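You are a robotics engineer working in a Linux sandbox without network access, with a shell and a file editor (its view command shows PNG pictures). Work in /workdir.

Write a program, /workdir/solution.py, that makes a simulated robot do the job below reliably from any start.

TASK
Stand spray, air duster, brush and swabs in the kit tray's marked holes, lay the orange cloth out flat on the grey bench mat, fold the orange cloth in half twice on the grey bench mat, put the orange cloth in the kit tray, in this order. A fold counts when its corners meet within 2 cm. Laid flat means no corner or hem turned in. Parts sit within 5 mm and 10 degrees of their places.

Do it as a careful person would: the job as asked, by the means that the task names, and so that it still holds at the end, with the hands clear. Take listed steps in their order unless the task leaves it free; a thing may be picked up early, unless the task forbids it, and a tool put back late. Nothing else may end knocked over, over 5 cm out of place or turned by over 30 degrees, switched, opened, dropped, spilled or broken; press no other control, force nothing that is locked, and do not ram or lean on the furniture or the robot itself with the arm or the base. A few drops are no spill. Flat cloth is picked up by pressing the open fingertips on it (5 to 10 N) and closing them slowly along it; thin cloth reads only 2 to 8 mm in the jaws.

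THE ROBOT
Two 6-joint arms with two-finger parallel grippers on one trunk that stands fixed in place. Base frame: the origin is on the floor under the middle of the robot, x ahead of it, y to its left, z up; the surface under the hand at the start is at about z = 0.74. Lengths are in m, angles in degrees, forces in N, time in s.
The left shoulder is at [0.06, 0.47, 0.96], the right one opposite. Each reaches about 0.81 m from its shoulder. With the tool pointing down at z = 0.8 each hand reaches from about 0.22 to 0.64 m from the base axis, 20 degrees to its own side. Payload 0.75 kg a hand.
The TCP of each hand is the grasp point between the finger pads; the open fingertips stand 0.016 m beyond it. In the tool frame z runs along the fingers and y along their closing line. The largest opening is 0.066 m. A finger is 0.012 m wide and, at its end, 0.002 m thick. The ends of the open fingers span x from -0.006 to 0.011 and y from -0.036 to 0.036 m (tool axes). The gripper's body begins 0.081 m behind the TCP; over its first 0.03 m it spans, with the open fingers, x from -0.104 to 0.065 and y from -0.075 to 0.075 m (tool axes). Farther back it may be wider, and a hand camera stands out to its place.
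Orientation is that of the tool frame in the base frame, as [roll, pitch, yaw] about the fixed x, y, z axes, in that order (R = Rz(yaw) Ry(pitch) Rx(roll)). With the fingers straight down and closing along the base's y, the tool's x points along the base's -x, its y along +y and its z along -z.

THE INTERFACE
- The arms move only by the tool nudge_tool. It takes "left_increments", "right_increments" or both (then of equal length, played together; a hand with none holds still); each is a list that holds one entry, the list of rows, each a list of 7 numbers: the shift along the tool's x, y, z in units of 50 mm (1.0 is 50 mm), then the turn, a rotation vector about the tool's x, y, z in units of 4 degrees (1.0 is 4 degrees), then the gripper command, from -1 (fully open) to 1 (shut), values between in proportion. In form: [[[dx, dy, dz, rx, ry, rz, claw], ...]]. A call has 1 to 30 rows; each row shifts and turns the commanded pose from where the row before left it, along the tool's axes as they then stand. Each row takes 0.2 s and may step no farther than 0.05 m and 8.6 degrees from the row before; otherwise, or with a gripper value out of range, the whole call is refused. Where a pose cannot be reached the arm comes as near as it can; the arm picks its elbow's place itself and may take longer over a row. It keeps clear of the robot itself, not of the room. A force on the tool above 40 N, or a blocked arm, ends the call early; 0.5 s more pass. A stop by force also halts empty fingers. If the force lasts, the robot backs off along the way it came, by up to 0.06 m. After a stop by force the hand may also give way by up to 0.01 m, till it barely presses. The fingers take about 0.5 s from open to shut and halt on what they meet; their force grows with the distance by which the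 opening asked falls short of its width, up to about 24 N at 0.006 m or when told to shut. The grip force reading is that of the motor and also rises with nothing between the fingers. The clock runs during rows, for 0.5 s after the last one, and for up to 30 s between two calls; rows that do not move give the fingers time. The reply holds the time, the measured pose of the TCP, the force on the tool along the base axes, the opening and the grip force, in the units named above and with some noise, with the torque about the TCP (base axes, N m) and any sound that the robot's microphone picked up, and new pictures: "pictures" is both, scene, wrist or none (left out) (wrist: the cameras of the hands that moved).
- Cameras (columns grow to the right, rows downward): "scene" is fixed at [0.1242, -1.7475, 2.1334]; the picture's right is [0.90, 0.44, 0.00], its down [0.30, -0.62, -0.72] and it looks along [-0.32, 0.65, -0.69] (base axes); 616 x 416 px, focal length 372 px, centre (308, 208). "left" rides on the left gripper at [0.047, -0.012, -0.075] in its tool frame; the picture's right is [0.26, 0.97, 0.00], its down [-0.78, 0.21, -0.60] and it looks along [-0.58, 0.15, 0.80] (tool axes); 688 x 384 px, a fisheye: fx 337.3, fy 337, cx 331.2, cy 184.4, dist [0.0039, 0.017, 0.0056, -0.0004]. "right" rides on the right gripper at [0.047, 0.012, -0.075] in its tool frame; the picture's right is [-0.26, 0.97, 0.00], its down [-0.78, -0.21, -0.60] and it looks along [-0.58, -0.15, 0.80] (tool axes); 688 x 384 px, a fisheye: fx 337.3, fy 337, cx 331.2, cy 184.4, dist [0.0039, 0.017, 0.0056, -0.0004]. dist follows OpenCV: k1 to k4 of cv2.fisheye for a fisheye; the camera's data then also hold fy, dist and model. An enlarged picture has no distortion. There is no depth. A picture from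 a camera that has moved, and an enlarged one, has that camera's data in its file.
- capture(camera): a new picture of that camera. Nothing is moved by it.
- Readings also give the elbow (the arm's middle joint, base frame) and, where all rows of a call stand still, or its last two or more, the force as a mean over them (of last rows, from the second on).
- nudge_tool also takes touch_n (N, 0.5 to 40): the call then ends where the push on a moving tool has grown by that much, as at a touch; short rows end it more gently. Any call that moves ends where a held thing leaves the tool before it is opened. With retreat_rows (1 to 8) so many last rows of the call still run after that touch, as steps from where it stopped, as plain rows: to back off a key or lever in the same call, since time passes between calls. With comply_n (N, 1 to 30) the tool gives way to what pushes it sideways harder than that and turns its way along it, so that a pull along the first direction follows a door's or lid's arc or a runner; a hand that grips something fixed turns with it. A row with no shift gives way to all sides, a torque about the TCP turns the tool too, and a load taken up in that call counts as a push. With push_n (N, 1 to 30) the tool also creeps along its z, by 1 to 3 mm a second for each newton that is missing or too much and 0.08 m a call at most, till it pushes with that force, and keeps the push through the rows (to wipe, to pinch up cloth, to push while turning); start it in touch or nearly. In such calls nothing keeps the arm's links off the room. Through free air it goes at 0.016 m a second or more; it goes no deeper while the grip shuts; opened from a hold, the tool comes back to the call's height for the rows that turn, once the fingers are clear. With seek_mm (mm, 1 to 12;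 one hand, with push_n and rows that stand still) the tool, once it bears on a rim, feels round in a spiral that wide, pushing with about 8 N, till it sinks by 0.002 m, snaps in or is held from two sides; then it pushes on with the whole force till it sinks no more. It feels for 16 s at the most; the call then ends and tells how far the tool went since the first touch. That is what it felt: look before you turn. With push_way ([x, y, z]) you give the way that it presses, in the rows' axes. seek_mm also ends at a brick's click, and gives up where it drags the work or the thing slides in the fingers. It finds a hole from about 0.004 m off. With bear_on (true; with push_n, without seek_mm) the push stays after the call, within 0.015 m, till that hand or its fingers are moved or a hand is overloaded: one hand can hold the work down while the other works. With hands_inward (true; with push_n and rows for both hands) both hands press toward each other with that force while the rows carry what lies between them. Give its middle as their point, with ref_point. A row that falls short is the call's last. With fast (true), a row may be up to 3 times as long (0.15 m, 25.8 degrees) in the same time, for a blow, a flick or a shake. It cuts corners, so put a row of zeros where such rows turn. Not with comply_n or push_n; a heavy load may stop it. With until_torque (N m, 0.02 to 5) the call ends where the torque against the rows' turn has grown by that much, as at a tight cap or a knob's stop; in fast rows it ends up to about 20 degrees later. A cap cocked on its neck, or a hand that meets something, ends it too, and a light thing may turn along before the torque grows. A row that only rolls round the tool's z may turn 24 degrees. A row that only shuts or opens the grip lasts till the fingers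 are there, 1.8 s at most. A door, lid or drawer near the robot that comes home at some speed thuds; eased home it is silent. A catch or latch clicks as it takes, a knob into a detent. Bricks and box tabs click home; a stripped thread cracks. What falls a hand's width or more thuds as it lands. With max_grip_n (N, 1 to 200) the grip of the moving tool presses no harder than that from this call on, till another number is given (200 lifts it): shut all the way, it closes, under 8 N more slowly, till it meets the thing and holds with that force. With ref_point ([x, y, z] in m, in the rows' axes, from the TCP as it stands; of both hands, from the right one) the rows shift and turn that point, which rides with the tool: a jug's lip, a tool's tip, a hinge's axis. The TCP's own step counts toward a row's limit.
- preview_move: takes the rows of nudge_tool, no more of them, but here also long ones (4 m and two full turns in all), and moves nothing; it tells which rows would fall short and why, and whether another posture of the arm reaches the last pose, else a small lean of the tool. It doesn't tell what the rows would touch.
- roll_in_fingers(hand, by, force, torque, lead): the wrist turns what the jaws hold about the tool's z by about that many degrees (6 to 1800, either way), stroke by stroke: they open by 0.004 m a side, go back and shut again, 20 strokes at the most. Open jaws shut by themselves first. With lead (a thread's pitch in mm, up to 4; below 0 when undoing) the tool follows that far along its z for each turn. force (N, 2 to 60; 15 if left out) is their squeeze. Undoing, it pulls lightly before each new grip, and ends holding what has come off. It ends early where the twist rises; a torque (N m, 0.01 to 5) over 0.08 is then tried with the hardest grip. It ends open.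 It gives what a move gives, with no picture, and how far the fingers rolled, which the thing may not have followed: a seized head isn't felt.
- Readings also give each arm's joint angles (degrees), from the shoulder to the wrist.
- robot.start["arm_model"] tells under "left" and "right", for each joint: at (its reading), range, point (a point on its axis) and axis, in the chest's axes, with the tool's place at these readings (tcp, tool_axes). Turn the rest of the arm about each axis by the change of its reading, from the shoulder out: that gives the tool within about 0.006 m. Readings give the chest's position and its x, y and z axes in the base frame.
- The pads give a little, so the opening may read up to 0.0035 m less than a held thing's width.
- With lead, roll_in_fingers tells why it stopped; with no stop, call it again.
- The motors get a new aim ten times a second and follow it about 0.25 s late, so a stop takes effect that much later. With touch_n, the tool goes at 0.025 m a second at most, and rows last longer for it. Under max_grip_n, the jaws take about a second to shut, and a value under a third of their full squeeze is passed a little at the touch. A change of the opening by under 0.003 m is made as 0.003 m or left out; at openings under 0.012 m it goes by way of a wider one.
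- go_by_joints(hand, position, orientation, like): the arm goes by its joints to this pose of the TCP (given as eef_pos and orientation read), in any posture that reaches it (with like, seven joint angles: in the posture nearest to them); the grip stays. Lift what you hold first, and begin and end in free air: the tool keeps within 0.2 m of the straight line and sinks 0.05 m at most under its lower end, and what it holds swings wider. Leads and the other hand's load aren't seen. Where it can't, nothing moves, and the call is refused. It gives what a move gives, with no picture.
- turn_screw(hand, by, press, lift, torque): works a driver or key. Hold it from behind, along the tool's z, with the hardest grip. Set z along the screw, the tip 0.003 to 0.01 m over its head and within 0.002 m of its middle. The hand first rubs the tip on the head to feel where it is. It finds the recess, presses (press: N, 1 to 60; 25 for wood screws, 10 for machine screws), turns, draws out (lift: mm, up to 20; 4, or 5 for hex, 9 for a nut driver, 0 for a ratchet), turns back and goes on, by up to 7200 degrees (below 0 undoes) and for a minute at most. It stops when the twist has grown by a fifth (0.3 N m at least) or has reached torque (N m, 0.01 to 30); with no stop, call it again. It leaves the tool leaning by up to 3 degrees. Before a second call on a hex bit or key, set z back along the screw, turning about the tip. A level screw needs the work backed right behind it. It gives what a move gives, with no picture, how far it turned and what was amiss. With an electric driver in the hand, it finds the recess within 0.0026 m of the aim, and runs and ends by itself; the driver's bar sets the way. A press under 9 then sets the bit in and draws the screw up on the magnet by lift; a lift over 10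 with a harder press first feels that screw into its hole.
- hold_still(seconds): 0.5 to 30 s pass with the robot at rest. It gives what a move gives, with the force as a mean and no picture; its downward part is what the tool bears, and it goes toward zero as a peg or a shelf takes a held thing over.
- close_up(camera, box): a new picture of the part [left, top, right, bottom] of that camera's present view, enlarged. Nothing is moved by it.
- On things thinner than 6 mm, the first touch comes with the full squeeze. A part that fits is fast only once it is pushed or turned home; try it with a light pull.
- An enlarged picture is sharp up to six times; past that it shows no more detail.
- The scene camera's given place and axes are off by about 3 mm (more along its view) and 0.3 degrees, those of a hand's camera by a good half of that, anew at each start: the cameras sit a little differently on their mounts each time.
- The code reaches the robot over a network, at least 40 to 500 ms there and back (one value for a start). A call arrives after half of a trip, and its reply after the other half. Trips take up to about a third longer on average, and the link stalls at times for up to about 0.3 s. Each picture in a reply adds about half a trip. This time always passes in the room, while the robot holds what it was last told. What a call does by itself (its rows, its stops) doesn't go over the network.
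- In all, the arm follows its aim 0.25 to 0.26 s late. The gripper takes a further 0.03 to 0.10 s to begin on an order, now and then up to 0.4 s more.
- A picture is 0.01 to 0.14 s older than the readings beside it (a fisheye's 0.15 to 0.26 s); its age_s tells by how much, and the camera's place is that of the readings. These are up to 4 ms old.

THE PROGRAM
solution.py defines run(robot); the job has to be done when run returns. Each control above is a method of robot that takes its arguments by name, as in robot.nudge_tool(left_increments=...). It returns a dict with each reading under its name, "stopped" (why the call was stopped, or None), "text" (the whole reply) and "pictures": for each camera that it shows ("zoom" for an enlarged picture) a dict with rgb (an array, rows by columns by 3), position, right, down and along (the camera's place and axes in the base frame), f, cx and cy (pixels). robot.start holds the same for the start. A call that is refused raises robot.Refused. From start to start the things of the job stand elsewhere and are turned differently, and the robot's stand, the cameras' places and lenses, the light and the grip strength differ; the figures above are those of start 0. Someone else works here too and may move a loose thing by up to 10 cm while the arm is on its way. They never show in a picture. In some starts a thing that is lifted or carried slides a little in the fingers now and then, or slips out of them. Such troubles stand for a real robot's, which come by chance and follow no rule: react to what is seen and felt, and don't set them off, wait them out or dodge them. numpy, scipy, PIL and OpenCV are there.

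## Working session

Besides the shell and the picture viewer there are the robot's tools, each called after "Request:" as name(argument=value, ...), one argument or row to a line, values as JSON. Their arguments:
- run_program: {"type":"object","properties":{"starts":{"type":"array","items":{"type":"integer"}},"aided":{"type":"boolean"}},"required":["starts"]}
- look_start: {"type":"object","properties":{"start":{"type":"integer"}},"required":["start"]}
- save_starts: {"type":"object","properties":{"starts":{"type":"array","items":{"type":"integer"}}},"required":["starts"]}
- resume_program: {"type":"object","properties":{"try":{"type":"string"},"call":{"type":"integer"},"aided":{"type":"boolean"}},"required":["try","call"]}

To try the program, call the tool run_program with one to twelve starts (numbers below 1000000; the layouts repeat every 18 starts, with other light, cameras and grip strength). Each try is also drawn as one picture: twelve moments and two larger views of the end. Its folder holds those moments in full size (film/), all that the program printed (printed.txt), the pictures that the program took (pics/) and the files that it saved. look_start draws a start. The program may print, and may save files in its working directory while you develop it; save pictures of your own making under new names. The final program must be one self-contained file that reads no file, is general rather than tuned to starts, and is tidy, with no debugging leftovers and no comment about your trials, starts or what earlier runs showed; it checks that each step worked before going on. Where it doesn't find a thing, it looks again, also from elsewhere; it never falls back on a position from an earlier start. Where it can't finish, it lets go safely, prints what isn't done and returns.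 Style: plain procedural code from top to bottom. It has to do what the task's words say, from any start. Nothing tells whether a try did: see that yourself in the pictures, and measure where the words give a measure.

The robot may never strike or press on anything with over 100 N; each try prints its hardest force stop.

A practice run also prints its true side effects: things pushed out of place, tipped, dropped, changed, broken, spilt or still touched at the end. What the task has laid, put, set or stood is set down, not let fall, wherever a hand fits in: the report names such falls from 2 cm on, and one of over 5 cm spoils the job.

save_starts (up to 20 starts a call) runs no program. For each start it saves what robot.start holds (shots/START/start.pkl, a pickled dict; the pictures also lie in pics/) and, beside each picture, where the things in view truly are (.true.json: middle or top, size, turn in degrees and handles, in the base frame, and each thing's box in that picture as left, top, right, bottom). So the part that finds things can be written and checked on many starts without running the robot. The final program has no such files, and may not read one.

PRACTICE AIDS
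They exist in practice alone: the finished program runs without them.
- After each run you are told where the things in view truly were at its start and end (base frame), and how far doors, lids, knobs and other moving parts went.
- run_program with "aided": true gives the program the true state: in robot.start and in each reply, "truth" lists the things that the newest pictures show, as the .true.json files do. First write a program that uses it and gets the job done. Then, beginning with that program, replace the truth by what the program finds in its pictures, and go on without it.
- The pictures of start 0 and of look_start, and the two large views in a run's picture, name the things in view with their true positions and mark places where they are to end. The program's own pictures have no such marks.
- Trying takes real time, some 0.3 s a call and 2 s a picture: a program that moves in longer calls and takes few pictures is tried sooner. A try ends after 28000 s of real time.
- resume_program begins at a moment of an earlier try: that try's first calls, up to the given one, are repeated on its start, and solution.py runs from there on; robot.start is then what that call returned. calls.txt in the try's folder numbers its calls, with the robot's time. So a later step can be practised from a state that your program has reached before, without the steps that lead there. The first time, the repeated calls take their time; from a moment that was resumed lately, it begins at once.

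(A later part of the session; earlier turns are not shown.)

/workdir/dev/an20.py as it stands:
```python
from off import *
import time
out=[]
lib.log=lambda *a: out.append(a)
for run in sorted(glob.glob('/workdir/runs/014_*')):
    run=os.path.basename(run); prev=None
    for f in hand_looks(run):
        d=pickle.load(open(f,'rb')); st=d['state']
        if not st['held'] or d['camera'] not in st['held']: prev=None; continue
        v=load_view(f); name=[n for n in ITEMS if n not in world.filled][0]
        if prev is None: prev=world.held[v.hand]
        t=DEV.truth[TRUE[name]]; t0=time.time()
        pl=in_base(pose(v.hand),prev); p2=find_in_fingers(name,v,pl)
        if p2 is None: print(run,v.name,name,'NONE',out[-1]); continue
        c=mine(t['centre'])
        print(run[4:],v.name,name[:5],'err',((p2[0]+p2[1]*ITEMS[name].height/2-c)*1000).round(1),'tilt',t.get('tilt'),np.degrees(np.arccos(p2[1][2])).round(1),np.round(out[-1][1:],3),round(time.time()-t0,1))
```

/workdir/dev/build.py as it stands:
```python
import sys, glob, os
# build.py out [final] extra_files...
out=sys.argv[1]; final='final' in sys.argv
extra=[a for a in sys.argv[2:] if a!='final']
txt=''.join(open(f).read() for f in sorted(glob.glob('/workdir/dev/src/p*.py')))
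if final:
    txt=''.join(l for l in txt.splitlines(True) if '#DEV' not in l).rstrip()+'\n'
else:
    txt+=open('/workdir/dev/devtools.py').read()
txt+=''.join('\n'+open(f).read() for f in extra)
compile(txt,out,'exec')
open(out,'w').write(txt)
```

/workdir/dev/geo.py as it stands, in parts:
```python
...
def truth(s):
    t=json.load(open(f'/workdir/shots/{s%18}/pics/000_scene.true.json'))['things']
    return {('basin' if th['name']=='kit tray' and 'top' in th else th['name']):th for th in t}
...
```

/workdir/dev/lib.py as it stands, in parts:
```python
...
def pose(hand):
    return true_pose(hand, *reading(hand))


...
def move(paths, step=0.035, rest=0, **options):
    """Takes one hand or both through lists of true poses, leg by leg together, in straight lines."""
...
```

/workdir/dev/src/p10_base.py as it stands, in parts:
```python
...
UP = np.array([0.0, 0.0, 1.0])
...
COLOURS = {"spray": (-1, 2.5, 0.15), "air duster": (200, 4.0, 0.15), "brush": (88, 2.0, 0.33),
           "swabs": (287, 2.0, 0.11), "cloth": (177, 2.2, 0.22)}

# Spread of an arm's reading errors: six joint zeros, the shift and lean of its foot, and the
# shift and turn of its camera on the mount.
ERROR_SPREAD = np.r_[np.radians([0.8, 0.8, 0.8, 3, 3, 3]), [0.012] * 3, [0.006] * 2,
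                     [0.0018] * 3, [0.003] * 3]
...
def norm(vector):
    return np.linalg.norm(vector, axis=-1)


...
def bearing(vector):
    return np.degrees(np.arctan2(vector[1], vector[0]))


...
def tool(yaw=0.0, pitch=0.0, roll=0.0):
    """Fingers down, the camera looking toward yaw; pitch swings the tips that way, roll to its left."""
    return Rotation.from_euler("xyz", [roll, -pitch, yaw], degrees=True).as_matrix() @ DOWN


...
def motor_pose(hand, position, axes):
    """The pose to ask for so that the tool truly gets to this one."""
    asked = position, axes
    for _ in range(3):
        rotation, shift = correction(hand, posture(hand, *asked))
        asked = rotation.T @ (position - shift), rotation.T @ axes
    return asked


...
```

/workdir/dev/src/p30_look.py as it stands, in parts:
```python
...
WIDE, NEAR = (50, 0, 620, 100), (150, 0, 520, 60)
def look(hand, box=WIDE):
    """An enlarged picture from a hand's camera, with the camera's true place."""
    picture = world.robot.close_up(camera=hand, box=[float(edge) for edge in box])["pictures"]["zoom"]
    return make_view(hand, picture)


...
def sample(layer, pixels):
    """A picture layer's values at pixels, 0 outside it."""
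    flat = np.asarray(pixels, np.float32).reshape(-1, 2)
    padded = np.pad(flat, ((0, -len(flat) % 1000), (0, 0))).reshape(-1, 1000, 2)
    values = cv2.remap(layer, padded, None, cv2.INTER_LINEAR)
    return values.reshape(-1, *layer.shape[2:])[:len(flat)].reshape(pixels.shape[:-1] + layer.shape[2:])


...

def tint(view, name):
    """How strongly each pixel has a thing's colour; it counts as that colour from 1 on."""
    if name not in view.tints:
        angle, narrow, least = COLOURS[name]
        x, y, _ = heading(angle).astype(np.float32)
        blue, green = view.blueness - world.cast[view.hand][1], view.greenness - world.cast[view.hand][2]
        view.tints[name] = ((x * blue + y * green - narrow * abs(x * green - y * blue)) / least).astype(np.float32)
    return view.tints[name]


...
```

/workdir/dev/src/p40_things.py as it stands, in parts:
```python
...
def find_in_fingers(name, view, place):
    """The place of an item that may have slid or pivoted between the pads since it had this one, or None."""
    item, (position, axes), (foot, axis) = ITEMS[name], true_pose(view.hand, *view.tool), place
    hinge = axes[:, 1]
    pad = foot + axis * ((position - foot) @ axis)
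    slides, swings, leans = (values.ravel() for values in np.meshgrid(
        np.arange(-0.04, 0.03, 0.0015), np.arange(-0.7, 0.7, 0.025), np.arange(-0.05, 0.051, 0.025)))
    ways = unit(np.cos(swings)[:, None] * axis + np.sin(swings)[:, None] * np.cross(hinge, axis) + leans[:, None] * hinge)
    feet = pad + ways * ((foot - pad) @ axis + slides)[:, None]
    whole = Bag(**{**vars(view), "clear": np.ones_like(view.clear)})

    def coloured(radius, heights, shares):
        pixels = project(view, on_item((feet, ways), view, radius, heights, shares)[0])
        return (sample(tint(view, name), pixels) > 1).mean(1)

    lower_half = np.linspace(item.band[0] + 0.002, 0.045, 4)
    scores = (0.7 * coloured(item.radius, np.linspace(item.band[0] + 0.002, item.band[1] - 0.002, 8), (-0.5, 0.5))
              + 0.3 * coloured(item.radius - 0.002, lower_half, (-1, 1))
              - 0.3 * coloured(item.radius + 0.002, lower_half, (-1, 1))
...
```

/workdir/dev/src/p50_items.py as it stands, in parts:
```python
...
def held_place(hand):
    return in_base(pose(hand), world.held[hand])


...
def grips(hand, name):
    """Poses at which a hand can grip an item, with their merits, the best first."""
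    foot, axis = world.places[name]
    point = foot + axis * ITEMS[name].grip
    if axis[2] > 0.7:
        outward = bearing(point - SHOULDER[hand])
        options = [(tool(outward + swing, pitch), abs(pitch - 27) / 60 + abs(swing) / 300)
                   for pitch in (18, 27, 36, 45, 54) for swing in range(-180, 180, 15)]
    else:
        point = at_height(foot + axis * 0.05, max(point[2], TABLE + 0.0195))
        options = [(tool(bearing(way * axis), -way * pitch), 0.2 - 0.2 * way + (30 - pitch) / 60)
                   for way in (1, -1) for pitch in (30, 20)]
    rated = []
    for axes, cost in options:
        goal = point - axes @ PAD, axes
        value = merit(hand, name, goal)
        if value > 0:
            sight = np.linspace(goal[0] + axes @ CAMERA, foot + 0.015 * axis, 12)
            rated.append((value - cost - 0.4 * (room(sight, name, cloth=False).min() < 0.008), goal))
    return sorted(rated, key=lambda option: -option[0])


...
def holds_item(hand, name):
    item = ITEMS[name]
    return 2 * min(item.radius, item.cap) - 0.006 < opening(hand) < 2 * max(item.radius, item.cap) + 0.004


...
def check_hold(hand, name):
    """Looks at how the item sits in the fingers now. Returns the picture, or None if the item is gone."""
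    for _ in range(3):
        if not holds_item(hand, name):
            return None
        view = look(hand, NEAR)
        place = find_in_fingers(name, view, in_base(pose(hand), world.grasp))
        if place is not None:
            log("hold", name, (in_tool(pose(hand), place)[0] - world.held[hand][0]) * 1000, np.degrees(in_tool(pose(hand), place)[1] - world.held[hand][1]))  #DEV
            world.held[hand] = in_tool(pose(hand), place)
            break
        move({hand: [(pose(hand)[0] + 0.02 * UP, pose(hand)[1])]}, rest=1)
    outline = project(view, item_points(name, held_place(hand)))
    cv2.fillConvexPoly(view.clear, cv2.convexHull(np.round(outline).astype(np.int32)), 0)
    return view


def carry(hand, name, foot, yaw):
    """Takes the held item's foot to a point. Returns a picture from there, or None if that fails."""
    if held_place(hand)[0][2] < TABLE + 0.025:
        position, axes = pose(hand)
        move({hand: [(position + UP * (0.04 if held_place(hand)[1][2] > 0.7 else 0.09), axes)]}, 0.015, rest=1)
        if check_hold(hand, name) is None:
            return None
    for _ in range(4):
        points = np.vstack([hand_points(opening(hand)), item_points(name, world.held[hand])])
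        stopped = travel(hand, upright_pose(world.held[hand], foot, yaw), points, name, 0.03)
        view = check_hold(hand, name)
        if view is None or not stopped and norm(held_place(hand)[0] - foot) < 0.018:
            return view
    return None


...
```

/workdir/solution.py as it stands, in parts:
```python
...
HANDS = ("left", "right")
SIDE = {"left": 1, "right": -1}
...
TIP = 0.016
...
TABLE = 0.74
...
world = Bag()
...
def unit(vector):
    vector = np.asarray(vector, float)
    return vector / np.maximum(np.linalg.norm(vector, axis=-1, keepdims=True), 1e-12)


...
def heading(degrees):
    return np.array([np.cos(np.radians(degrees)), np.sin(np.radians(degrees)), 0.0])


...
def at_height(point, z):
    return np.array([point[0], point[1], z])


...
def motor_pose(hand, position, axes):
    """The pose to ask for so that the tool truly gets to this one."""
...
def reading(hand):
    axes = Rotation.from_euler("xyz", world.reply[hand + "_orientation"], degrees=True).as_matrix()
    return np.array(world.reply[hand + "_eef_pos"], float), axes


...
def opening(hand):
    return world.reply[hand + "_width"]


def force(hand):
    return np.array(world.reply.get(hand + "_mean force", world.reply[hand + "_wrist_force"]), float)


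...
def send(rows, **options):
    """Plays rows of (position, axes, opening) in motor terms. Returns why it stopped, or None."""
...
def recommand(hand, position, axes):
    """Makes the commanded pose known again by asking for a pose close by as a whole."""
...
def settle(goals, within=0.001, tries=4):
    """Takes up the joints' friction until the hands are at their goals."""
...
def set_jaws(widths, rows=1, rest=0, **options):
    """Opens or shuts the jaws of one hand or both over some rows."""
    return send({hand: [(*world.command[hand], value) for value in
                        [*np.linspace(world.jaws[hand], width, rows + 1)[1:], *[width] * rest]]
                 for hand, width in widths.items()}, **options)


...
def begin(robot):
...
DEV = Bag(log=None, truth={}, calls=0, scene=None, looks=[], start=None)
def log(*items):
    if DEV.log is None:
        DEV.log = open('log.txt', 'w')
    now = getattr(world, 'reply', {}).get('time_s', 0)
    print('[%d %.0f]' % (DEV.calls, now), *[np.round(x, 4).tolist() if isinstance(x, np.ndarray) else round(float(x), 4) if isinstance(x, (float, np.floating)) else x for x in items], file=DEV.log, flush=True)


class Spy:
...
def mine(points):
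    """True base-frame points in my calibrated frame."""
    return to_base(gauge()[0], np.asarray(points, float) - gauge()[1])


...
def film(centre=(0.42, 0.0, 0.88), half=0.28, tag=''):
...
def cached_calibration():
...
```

View /workdir/pics/m.png

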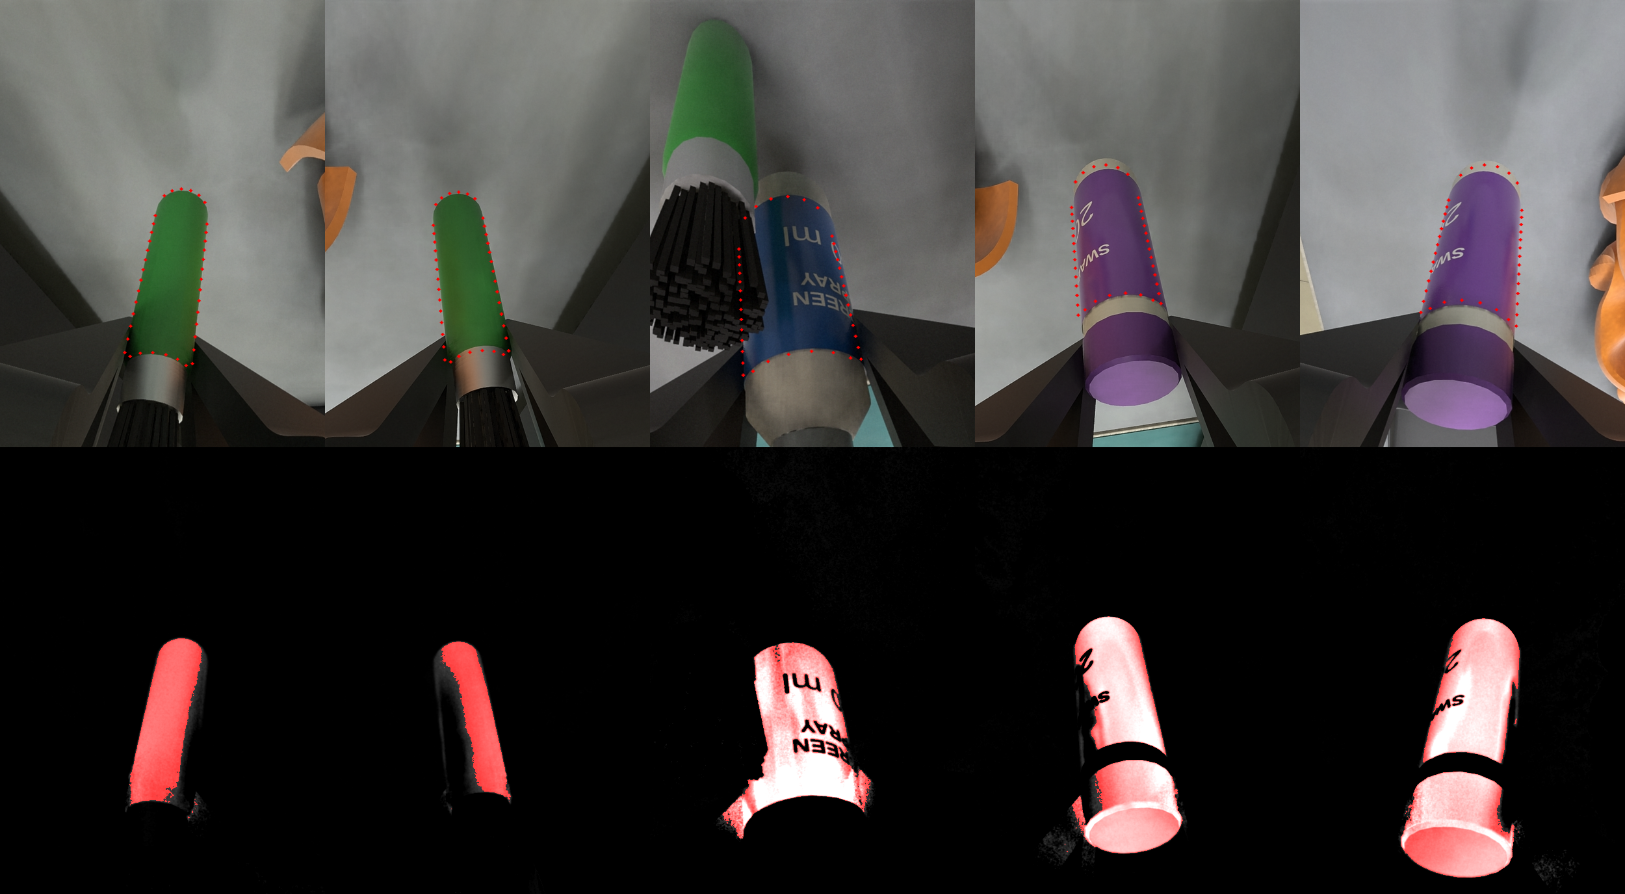

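```bash
cd /workdir && python3 - <<'E'
f='dev/src/p10_base.py'; s=open(f).read()
s=s.replace('''           "swabs": (287, 2.0, 0.11), "cloth": (177, 2.2, 0.22)}
''','''           "swabs": (287, 2.0, 0.11), "cloth": (177, 2.2, 0.22)}
# Close to, an item also mirrors the cloth, so its colour is taken less narrowly.
HELD_COLOURS = {"spray": (-1, 1.2, 0.15), "air duster": (200, 4.0, 0.15), "brush": (98, 0.7, 0.33),
                "swabs": (275, 0.7, 0.14)}
''')
open(f,'w').write(s)
f='dev/src/p30_look.py'; s=open(f).read()
s=s.replace('''def tint(view, name):''','''def tint(view, name, colours=COLOURS):''').replace("angle, narrow, least = COLOURS[name]","angle, narrow, least = colours[name]")
open(f,'w').write(s)
f='dev/src/p40_things.py'; s=open(f).read()
s=s.replace('''    whole = Bag(**{**vars(view), "clear": np.ones_like(view.clear)})
''','''    whole = Bag(**{**vars(view), "clear": np.ones_like(view.clear), "tints": {}})
    colour = tint(whole, name, HELD_COLOURS)
''').replace("return (sample(tint(view, name), pixels) > 1).mean(1)","return (sample(colour, pixels) > 1).mean(1)")
open(f,'w').write(s)
f='dev/src/p50_items.py'; s=open(f).read()
s=s.replace('''    for _ in range(3):
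        if not holds_item(hand, name):
            return None
        view = look(hand, NEAR)
''','''    for again in (False, True):
        if again:
            move({hand: [(pose(hand)[0] + 0.02 * UP, pose(hand)[1])]}, rest=1)
        if not holds_item(hand, name):
            return None
        view = look(hand, NEAR)
''').replace('''            break
        move({hand: [(pose(hand)[0] + 0.02 * UP, pose(hand)[1])]}, rest=1)
    outline''','''            break
    outline''')
s=s.replace("if view is None or not stopped and norm(held_place(hand)[0] - foot) < 0.018:","if view is None or not stopped and norm(held_place(hand)[0] - foot - 0.008 * UP) < 0.022:")
s=s.replace('''        options = [(tool(bearing(way * axis), -way * pitch), 0.2 - 0.2 * way + (30 - pitch) / 60)
                   for way in (1, -1) for pitch in (30, 20)]''','''        options = [(tool(bearing(way * axis), -way * pitch), cost)
                   for way, pitch, cost in ((1, 36, 0), (1, 29, 0.1), (-1, 48, 0.2), (-1, 42, 0.3))]''')
open(f,'w').write(s)
E
sed -i "s/        print(run\[4:\],v.name,name\[:5\],'err'.*/        e=((p2[0]+p2[1]*ITEMS[name].height\/2-c)*1000).round(1); tl=np.degrees(np.arccos(p2[1][2])).round(1); N.append(1)\n        if abs(tl-t['tilt'])>2 or out[-1][1]<1.2: print(run[4:],v.name,name[:5],e,t['tilt'],tl,np.round(out[-1][1:],3))/; s/^out=\[\]/out=[]; N=[]/; s/'NONE',out\[-1\])/'NONE',np.round(out[-1][1:],3))/" dev/an20.py; echo "print(len(N))" >> dev/an20.py; cd dev && python3 an20.py | head -40
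```

```text
014_start2 0017_right spray NONE [ 0.991  0.005 -0.275  0.    10.   ]
start7 0108_right air d [-0.  -0.4 -0.1] 1 1.3 [ 1.174 -0.028 -0.025  0.    36.   ]
159
```

```bash
cd /workdir; cat dev/looks.py; ls runs/008_start10/looks | tr '\n' ' '; python3 dev/looks.py 4 440 008_start46 0-200; which gcc cc g++ clang; python3 -c "import mujoco" ; python3 -c "import numba"; python3 -c "import torch"; python3 -c "import sklearn"
```

```text
# looks.py run cols size calls...   montage of saved looks
import sys, glob, pickle, cv2, numpy as np
cols,size=int(sys.argv[1]),int(sys.argv[2]); ims=[]; run=None
for a in sys.argv[3:]:
    if 'start' in a: run=a; continue
    fs=sorted(glob.glob('/workdir/runs/%s/looks/*.pkl'%run))
    if '-' in a:
        lo,hi=a.split(':')[0].split('-'); cam=a.split(':')[1] if ':' in a else ''
        fs=[f for f in fs if int(lo)<=int(f.split('/')[-1][:4])<=int(hi) and cam in f.split('/')[-1]]
    else: fs=[f for f in fs if int(f.split('/')[-1][:4])==int(a)]
    for f in fs:
        d=pickle.load(open(f,'rb')); im=cv2.imdecode(d['png'],1)
        if im.shape[1]>im.shape[0]:
            c=(im.shape[1]-im.shape[0])//2; im=im[:,c:c+im.shape[0]]
        im=cv2.resize(im,(size,size),interpolation=cv2.INTER_AREA)
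        cv2.putText(im,'%s %s %s'%(run.split('start')[1],f.split('/')[-1][:6],d.get('tag','')),(4,16),0,0.5,(0,255,255),1,cv2.LINE_AA); ims.append(im)
ims+=[np.zeros_like(ims[0])]*(-len(ims)%cols)
cv2.imwrite('/workdir/pics/m.png',np.vstack([np.hstack(ims[i:i+cols]) for i in range(0,len(ims),cols)]))
0015_scene.pkl 0018_scene.pkl 0022_scene.pkl 0024_scene.pkl 0027_scene.pkl 0028_left.pkl 0029_right.pkl 0043_scene.pkl 0045_scene.pkl 0048_scene.pkl 0049_left.pkl 0050_right.pkl which: no gcc in (/usr/local/sbin:/usr/local/bin:/usr/sbin:/usr/bin:/sbin:/bin)
which: no cc in (/usr/local/sbin:/usr/local/bin:/usr/sbin:/usr/bin:/sbin:/bin)
which: no g++ in (/usr/local/sbin:/usr/local/bin:/usr/sbin:/usr/bin:/sbin:/bin)
which: no clang in (/usr/local/sbin:/usr/local/bin:/usr/sbin:/usr/bin:/sbin:/bin)
Traceback (most recent call last):
  File "<string>", line 1, in <module>
    import numba
ModuleNotFoundError: No module named 'numba'
Traceback (most recent call last):
  File "<string>", line 1, in <module>
    import torch
ModuleNotFoundError: No module named 'torch'
Traceback (most recent call last):
  File "<string>", line 1, in <module>
    import sklearn
ModuleNotFoundError: No module named 'sklearn'
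```

View /workdir/pics/m.png

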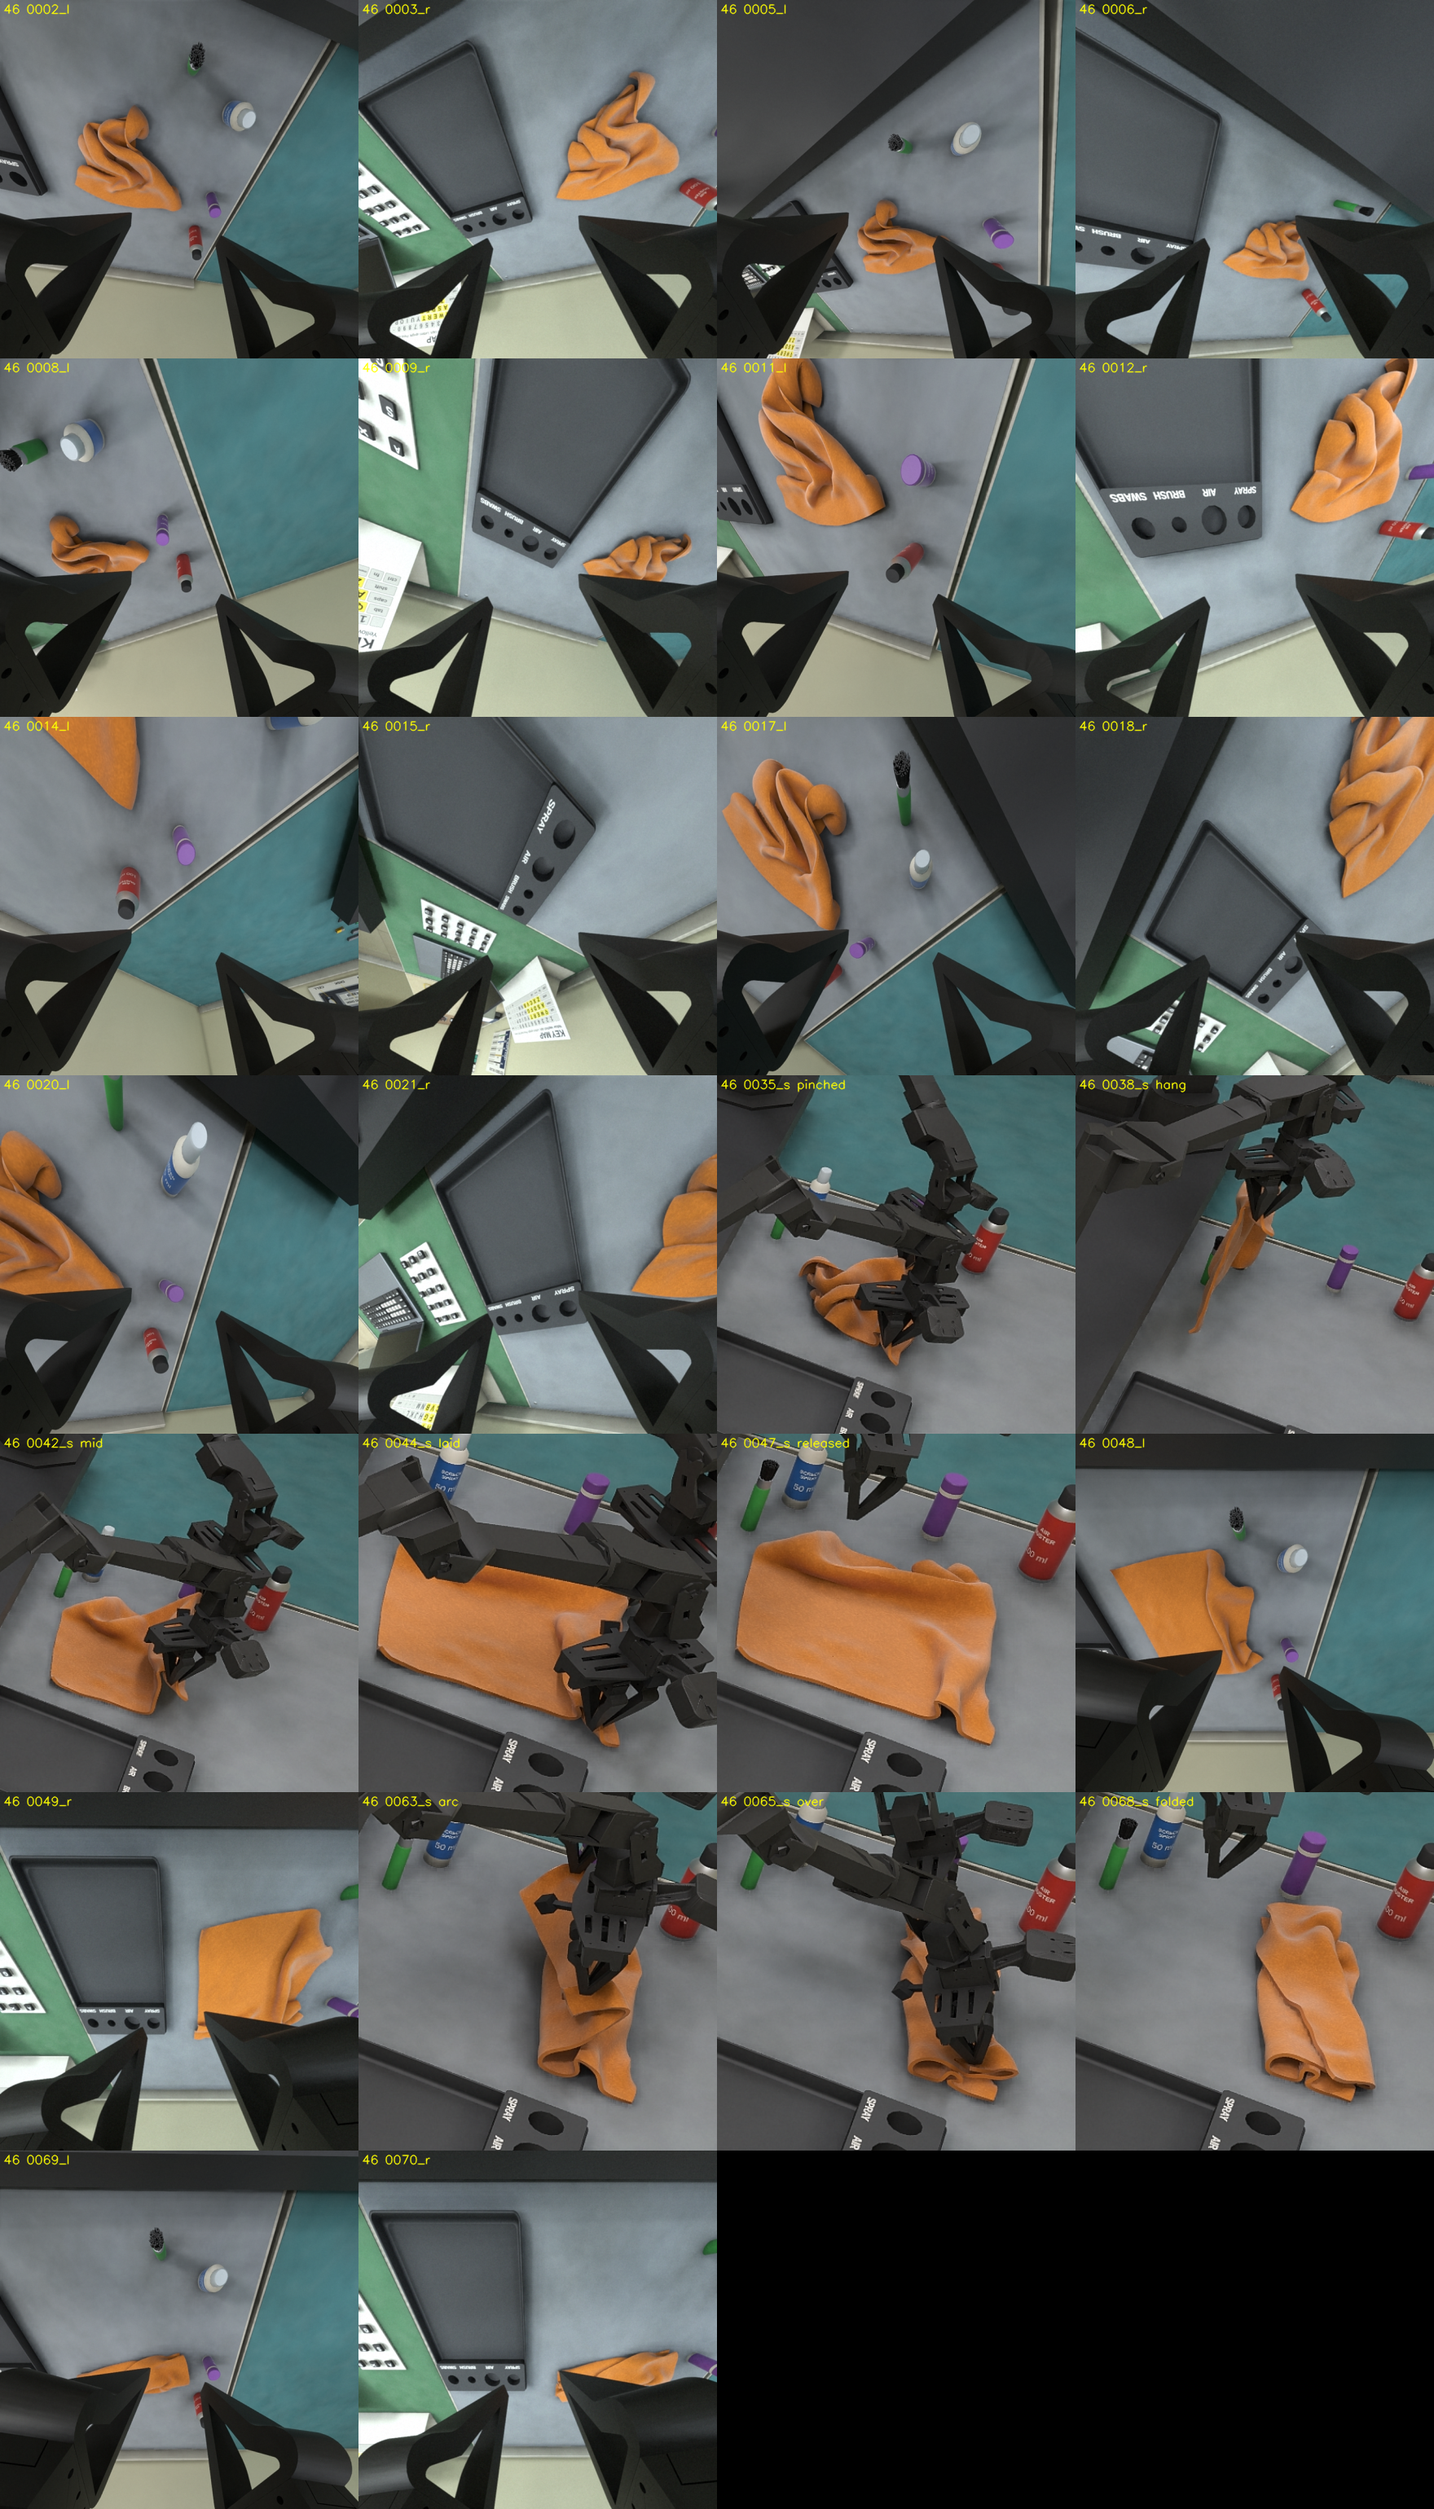

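```bash
cd /workdir && for s in 28 46 64; do cp runs/008_start$s/cal.pkl dev/cache/$s.pkl; done; cat > dev/ex.py <<'E'
def corners():
    world.robot.capture(camera='scene') if not getattr(DEV, 'fresh', False) else 0
    return mine(DEV.truth['orange cloth']['own_corners'])

def last_corners():
    return mine(DEV.truth['orange cloth']['own_corners'])

def state(hand, tag=''):
    p, R = pose(hand)
    log(tag, hand, 'p', p * 1000, 'cmd-read', ((world.command[hand][0] - reading(hand)[0]) * 1000).round(1), 'F', force(hand), 'w', opening(hand), 'g', world.reply[hand + '_grip_force'])

def tip_pose(point, axes):
    return np.asarray(point, float) - axes @ [0.0035, 0, TIP], axes

def tip(hand):
    p, R = pose(hand)
    return p + R @ [0.0035, 0, TIP]

def press2(hands, newtons, widths):
    down = [float(part) for part in pose(hands[0])[1].T @ -UP]
    stopped = send({h: [(*world.command[h], w) for w in widths] for h in hands}, push_n=newtons, push_way=down)
    for h in hands:
        if not stopped:
            world.command[h] = reading(h)[0] - 0.002 * newtons * UP, world.command[h][1]
    return stopped

def rise2(goals, step=0.015):
    stopped = move({h: [g] for h, g in goals.items()}, step)
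    for h, g in goals.items():
        position, axes = motor_pose(h, *g)
        if not stopped and norm(position - reading(h)[0]) < 0.04:
            recommand(h, position, axes)
    return stopped

def pinch(goals, width=0.036, push=7, rows=10, lift=0.025, z=TABLE, over=0.1, films=False):
    hands = list(goals)
    for h in hands: world.jaws[h] = width
    G = {h: tip_pose(at_height(p, z + 0.01), R) for h, (p, R) in goals.items()}
    move({h: [(g[0] + over * UP, g[1])] for h, g in G.items()}, 0.04)
    move({h: [g] for h, g in G.items()}, 0.02)
    settle(G, 0.002, 2)
    for h in hands: log('before', h, (tip(h) - at_height(goals[h][0], TABLE)) * 1000)
    press2(hands, push, [width] * 6)
    for h in hands: log('pressed', h, (tip(h) - at_height(goals[h][0], TABLE)) * 1000, force(h))
    for k in range(3):
        s = press2(hands, push, [*np.linspace(max(opening(h) for h in hands), 0, rows + 1)[1:], 0, 0])
        if not s: break
    for h in hands: log('closed', h, (tip(h) - at_height(goals[h][0], TABLE)) * 1000, force(h), opening(h))
    if films: film(np.mean([g[0] for g in G.values()], 0), 0.14, 'closed')
    rise2({h: (pose(h)[0] + lift * UP, G[h][1]) for h in hands})
    for h in hands: log('lifted', h, opening(h))
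    return all(opening(h) > 0.0015 for h in hands)

def unpinch(hands, width=0.045, push=4):
    axes = {h: pose(h)[1] for h in hands}
    if push:
        press2(hands, push, [0] * 5)
        for h in hands: state(h, 'down')
        press2(hands, push, [*np.linspace(0.004, width, 8), width])
        rise2({h: (pose(h)[0] + 0.06 * UP, axes[h]) for h in hands})
    else:
        for h in hands: world.jaws[h] = opening(h)
        set_jaws({h: width for h in hands}, rows=4)
        move({h: [(pose(h)[0] + 0.06 * UP, axes[h])] for h in hands}, 0.015)

def overview(tag, centre=(0.42, 0.03)):
    move({h: [(at_height(pose(h)[0], max(pose(h)[0][2], 0.88)), pose(h)[1]),
              (np.array([centre[0] + 0.03, centre[1] + 0.13 * SIDE[h], 1.03]), tool(-20 * SIDE[h], 25, 0))] for h in HANDS}, 0.045, rest=1)
    look('left'); look('right')
    film((*centre, 0.76), 0.2, tag)
E
cat > dev/e8.py <<'E'
def run(robot):
    begin(Spy(robot))
    cached_calibration()
    k = DEV.start // 18
    c = corners()
    yc = 0.02
    W = (0.036, 0.036, 0.028, 0.028)[k]
    inset = W / 2 + 0.009
    def both(x, z, half, yaw, pitch=0, roll=0):
        return {h: [tip_pose([x, yc + SIDE[h] * half, z], tool(yaw * SIDE[h], pitch, roll * SIDE[h]))] for h in HANDS}
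    def path(*ways):
        return {h: [w[h][0] for w in ways] for h in HANDS}
    half = 0.15 - (inset + W / 2) * 0.707 + 0.002
    # round 1
    pinch({'left': (c[3] + heading(-125) * inset, tool(55)), 'right': (c[2] + heading(120) * inset, tool(-60))}, W)
    move(path(both(0.40, 0.93, half - 0.015, 45), both(0.27, 1.05, half, 45)), 0.03, rest=2); state('left'); state('right'); film((0.3, 0, 0.92), tag='hang')
    move(path(both(0.23, 1.04, half, 45), both(0.33, 0.97, half, 45), both(0.47, 0.82, half, 45, 0, -15), both(0.57, 0.755, half, 45, 0, -25)), 0.03)
    unpinch(HANDS, push=0)
    overview('round1')
    # round 2
    c = last_corners(); order = np.argsort(c[:, 0]); near = c[order[:2]]; near = near[np.argsort(-near[:, 1])]
    e = unit(at_height(near[0] - near[1], 0)); yaw = bearing(e) - 90
    pinch({h: (p + heading(yaw - 45 * SIDE[h]) * inset, tool(yaw - 45 * SIDE[h], 10)) for h, p in zip(HANDS, near)}, W)
    move(path(both(0.36, 0.92, half, -45, 15), both(0.50, 1.05, half, -45, 30), both(0.60, 1.05, half, -45, 42)), 0.035, rest=3); film((0.55, 0, 0.92), tag='hang2')
    move(path(both(0.55, 1.01, half, -45, 35), both(0.40, 0.84, half, -45, 20), both(0.33, 0.775, half, -45, 10), both(0.285, 0.752, half, -45, 10)), 0.03)
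    film((0.42, 0.02, 0.76), 0.2, 'laid')
    unpinch(HANDS, W + 0.012, push=(4, 0, 4, 7)[k])
    overview('round2')
    # fold 1
    c = last_corners(); order = np.argsort(c[:, 1]); mids = {'right': c[order[:2]].mean(0), 'left': c[order[2:]].mean(0)}
    e = unit(at_height(mids['left'] - mids['right'], 0)); yaw = bearing(e) - 90
    span = norm(mids['left'] - mids['right']) / 2 - 0.018
    pinch({h: (mids[h] - e * SIDE[h] * 0.018, tool(yaw - 90 * SIDE[h], 10)) for h in HANDS}, 0.04, films=True)
    move(path(both(0.42, 0.84, span, -90, 10), both(0.46, 0.915, span, -90, 15), both(0.50, 0.915, span, -90, 20)), 0.025, rest=3); film((0.48, 0, 0.85), 0.2, tag='hang3')
    move(path(both(0.46, 0.885, span, -90, 15), both(0.35, 0.785, span, -90, 10), both(0.30, 0.757, span, -90, 10)), 0.025)
    film((0.42, 0.02, 0.76), 0.2, 'laid')
    unpinch(HANDS, 0.03, push=0)
    overview('fold1', (0.38, 0.02))
    # fold 2
    c = last_corners(); m = c.mean(0) - [(0.07, 0.07, 0.05, 0.05)[k], 0, 0]
    pinch({'left': (m, tool(0, 0))}, 0.06, push=(7, 12, 7, 12)[k], z=TABLE + 0.005, films=True)
    move({'left': [tip_pose([m[0], m[1], 0.83], tool(0)), tip_pose([m[0], m[1] - 0.0, 0.92], tool(0))]}, 0.02, rest=3); film((m[0], m[1], 0.85), 0.15, tag='hang4'); look('right')
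    move({'left': [tip_pose([m[0], m[1] + 0.04, 0.885], tool(0)), tip_pose([m[0], m[1] + 0.14, 0.79], tool(0)), tip_pose([m[0], m[1] + 0.17, 0.762], tool(0))]}, 0.02)
    unpinch(['left'], 0.04, push=0)
    overview('fold2', (0.38, 0.1))
E
python3 dev/build.py solution.py dev/ex.py dev/e8.py
```

```text
(no output)
```

Request:
run_program(
  starts=[10,28,46,64],
  aided=true,
)

```text
start 10: the program ran to its end; ended at 134 s after 95 calls; force stops 0; side effects: none; picture: runs/015_start10/film.png
truly, at the start (base frame, m): screen spray bottle middle [0.268, 0.224, 0.795], turned 24.0 degrees; air duster can middle [0.538, 0.24, 0.802], turned -37.0 degrees; keyboard brush middle [0.233, 0.14, 0.788], turned -90.0 degrees; swab tube middle [0.422, 0.248, 0.783], turned -153.0 degrees; orange cloth middle [0.395, 0.029, 0.759], its own corners [[0.296, 0.049, 0.743], [0.389, 0.005, 0.743], [0.47, -0.102, 0.743], [0.463, 0.167, 0.743]], 35% lying open; grey bench mat top [0.484, -0.048, 0.74], turned -90.0 degrees; kit tray top [0.315, -0.29, 0.744], turned -90.0 degrees; kit tray middle [0.355, -0.29, 0.757], turned -90.0 degrees
truly, at the end (base frame, m): screen spray bottle middle [0.268, 0.224, 0.795], turned 24.0 degrees; air duster can middle [0.538, 0.24, 0.802], turned -37.0 degrees; keyboard brush middle [0.233, 0.14, 0.788], turned -90.0 degrees; swab tube middle [0.422, 0.248, 0.783], turned -153.0 degrees; orange cloth middle [0.331, -0.045, 0.762], its own corners [[0.324, 0.027, 0.782], [0.252, -0.088, 0.746], [0.516, -0.091, 0.754], [0.26, -0.053, 0.743]], 28% lying open; grey bench mat top [0.484, -0.048, 0.74], turned -90.0 degrees; kit tray top [0.315, -0.29, 0.744], turned -90.0 degrees; kit tray middle [0.355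, -0.29, 0.757], turned -90.0 degrees

start 28: the program crashed; ended at 0 s after 0 calls; force stops 0; side effects: none; picture: runs/015_start28/film.png
truly, at the start (base frame, m): screen spray bottle middle [0.268, 0.224, 0.795], turned 24.0 degrees; air duster can middle [0.538, 0.24, 0.802], turned -37.0 degrees; keyboard brush middle [0.233, 0.14, 0.788], turned -90.0 degrees; swab tube middle [0.422, 0.248, 0.783], turned -153.0 degrees; orange cloth middle [0.395, 0.029, 0.759], its own corners [[0.296, 0.049, 0.743], [0.389, 0.005, 0.743], [0.47, -0.102, 0.743], [0.463, 0.167, 0.743]], 35% lying open; grey bench mat top [0.484, -0.048, 0.74], turned -90.0 degrees; kit tray top [0.315, -0.29, 0.744], turned -90.0 degrees; kit tray middle [0.355, -0.29, 0.757], turned -90.0 degrees
truly, at the end (base frame, m): screen spray bottle middle [0.268, 0.224, 0.795], turned 24.0 degrees; air duster can middle [0.538, 0.24, 0.802], turned -37.0 degrees; keyboard brush middle [0.233, 0.14, 0.788], turned -90.0 degrees; swab tube middle [0.422, 0.248, 0.783], turned -153.0 degrees; orange cloth middle [0.395, 0.029, 0.759], its own corners [[0.296, 0.049, 0.743], [0.389, 0.005, 0.743], [0.47, -0.102, 0.743], [0.463, 0.167, 0.743]], 35% lying open; grey bench mat top [0.484, -0.048, 0.74], turned -90.0 degrees; kit tray top [0.315, -0.29, 0.744], turned -90.0 degrees; kit tray middle [0.355, -0.29, 0.757], turned -90.0 degrees
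Traceback (most recent call last):
  File "solution.py", line 1505, in run
    cached_calibration()
    ~~~~~~~~~~~~~~~~~~^^
  File "solution.py", line 1425, in cached_calibration
    world.error, world.mat, world.tray, world.cast = pickle.load(open(name, 'rb'))
    ^^^^^^^^^^^^^^^^^^^^^^^^^^^^^^^^^^^^^^^^^^^^^^
ValueError: not enough values to unpack (expected 4, got 3)

start 46: the program crashed; ended at 0 s after 0 calls; force stops 0; side effects: none; picture: runs/015_start46/film.png
truly, at the start (base frame, m): screen spray bottle middle [0.268, 0.224, 0.795], turned 24.0 degrees; air duster can middle [0.538, 0.24, 0.802], turned -37.0 degrees; keyboard brush middle [0.233, 0.14, 0.788], turned -90.0 degrees; swab tube middle [0.422, 0.248, 0.783], turned -153.0 degrees; orange cloth middle [0.395, 0.029, 0.759], its own corners [[0.296, 0.049, 0.743], [0.389, 0.005, 0.743], [0.47, -0.102, 0.743], [0.463, 0.167, 0.743]], 35% lying open; grey bench mat top [0.484, -0.048, 0.74], turned -90.0 degrees; kit tray top [0.315, -0.29, 0.744], turned -90.0 degrees; kit tray middle [0.355, -0.29, 0.757], turned -90.0 degrees
truly, at the end (base frame, m): screen spray bottle middle [0.268, 0.224, 0.795], turned 24.0 degrees; air duster can middle [0.538, 0.24, 0.802], turned -37.0 degrees; keyboard brush middle [0.233, 0.14, 0.788], turned -90.0 degrees; swab tube middle [0.422, 0.248, 0.783], turned -153.0 degrees; orange cloth middle [0.395, 0.029, 0.759], its own corners [[0.296, 0.049, 0.743], [0.389, 0.005, 0.743], [0.47, -0.102, 0.743], [0.463, 0.167, 0.743]], 35% lying open; grey bench mat top [0.484, -0.048, 0.74], turned -90.0 degrees; kit tray top [0.315, -0.29, 0.744], turned -90.0 degrees; kit tray middle [0.355, -0.29, 0.757], turned -90.0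 degrees
Traceback (most recent call last):
  File "solution.py", line 1505, in run
    cached_calibration()
    ~~~~~~~~~~~~~~~~~~^^
  File "solution.py", line 1425, in cached_calibration
    world.error, world.mat, world.tray, world.cast = pickle.load(open(name, 'rb'))
    ^^^^^^^^^^^^^^^^^^^^^^^^^^^^^^^^^^^^^^^^^^^^^^
ValueError: not enough values to unpack (expected 4, got 3)

start 64: the program crashed; ended at 0 s after 0 calls; force stops 0; side effects: none; picture: runs/015_start64/film.png
truly, at the start (base frame, m): screen spray bottle middle [0.268, 0.224, 0.795], turned 24.0 degrees; air duster can middle [0.538, 0.24, 0.802], turned -37.0 degrees; keyboard brush middle [0.233, 0.14, 0.788], turned -90.0 degrees; swab tube middle [0.422, 0.248, 0.783], turned -153.0 degrees; orange cloth middle [0.395, 0.029, 0.759], its own corners [[0.296, 0.049, 0.743], [0.389, 0.005, 0.743], [0.47, -0.102, 0.743], [0.463, 0.167, 0.743]], 35% lying open; grey bench mat top [0.484, -0.048, 0.74], turned -90.0 degrees; kit tray top [0.315, -0.29, 0.744], turned -90.0 degrees; kit tray middle [0.355, -0.29, 0.757], turned -90.0 degrees
truly, at the end (base frame, m): screen spray bottle middle [0.268, 0.224, 0.795], turned 24.0 degrees; air duster can middle [0.538, 0.24, 0.802], turned -37.0 degrees; keyboard brush middle [0.233, 0.14, 0.788], turned -90.0 degrees; swab tube middle [0.422, 0.248, 0.783], turned -153.0 degrees; orange cloth middle [0.395, 0.029, 0.759], its own corners [[0.296, 0.049, 0.743], [0.389, 0.005, 0.743], [0.47, -0.102, 0.743], [0.463, 0.167, 0.743]], 35% lying open; grey bench mat top [0.484, -0.048, 0.74], turned -90.0 degrees; kit tray top [0.315, -0.29, 0.744], turned -90.0 degrees; kit tray middle [0.355, -0.29, 0.757], turned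 -90.0 degrees
Traceback (most recent call last):
  File "solution.py", line 1505, in run
    cached_calibration()
    ~~~~~~~~~~~~~~~~~~^^
  File "solution.py", line 1425, in cached_calibration
    world.error, world.mat, world.tray, world.cast = pickle.load(open(name, 'rb'))
    ^^^^^^^^^^^^^^^^^^^^^^^^^^^^^^^^^^^^^^^^^^^^^^
ValueError: not enough values to unpack (expected 4, got 3)
```

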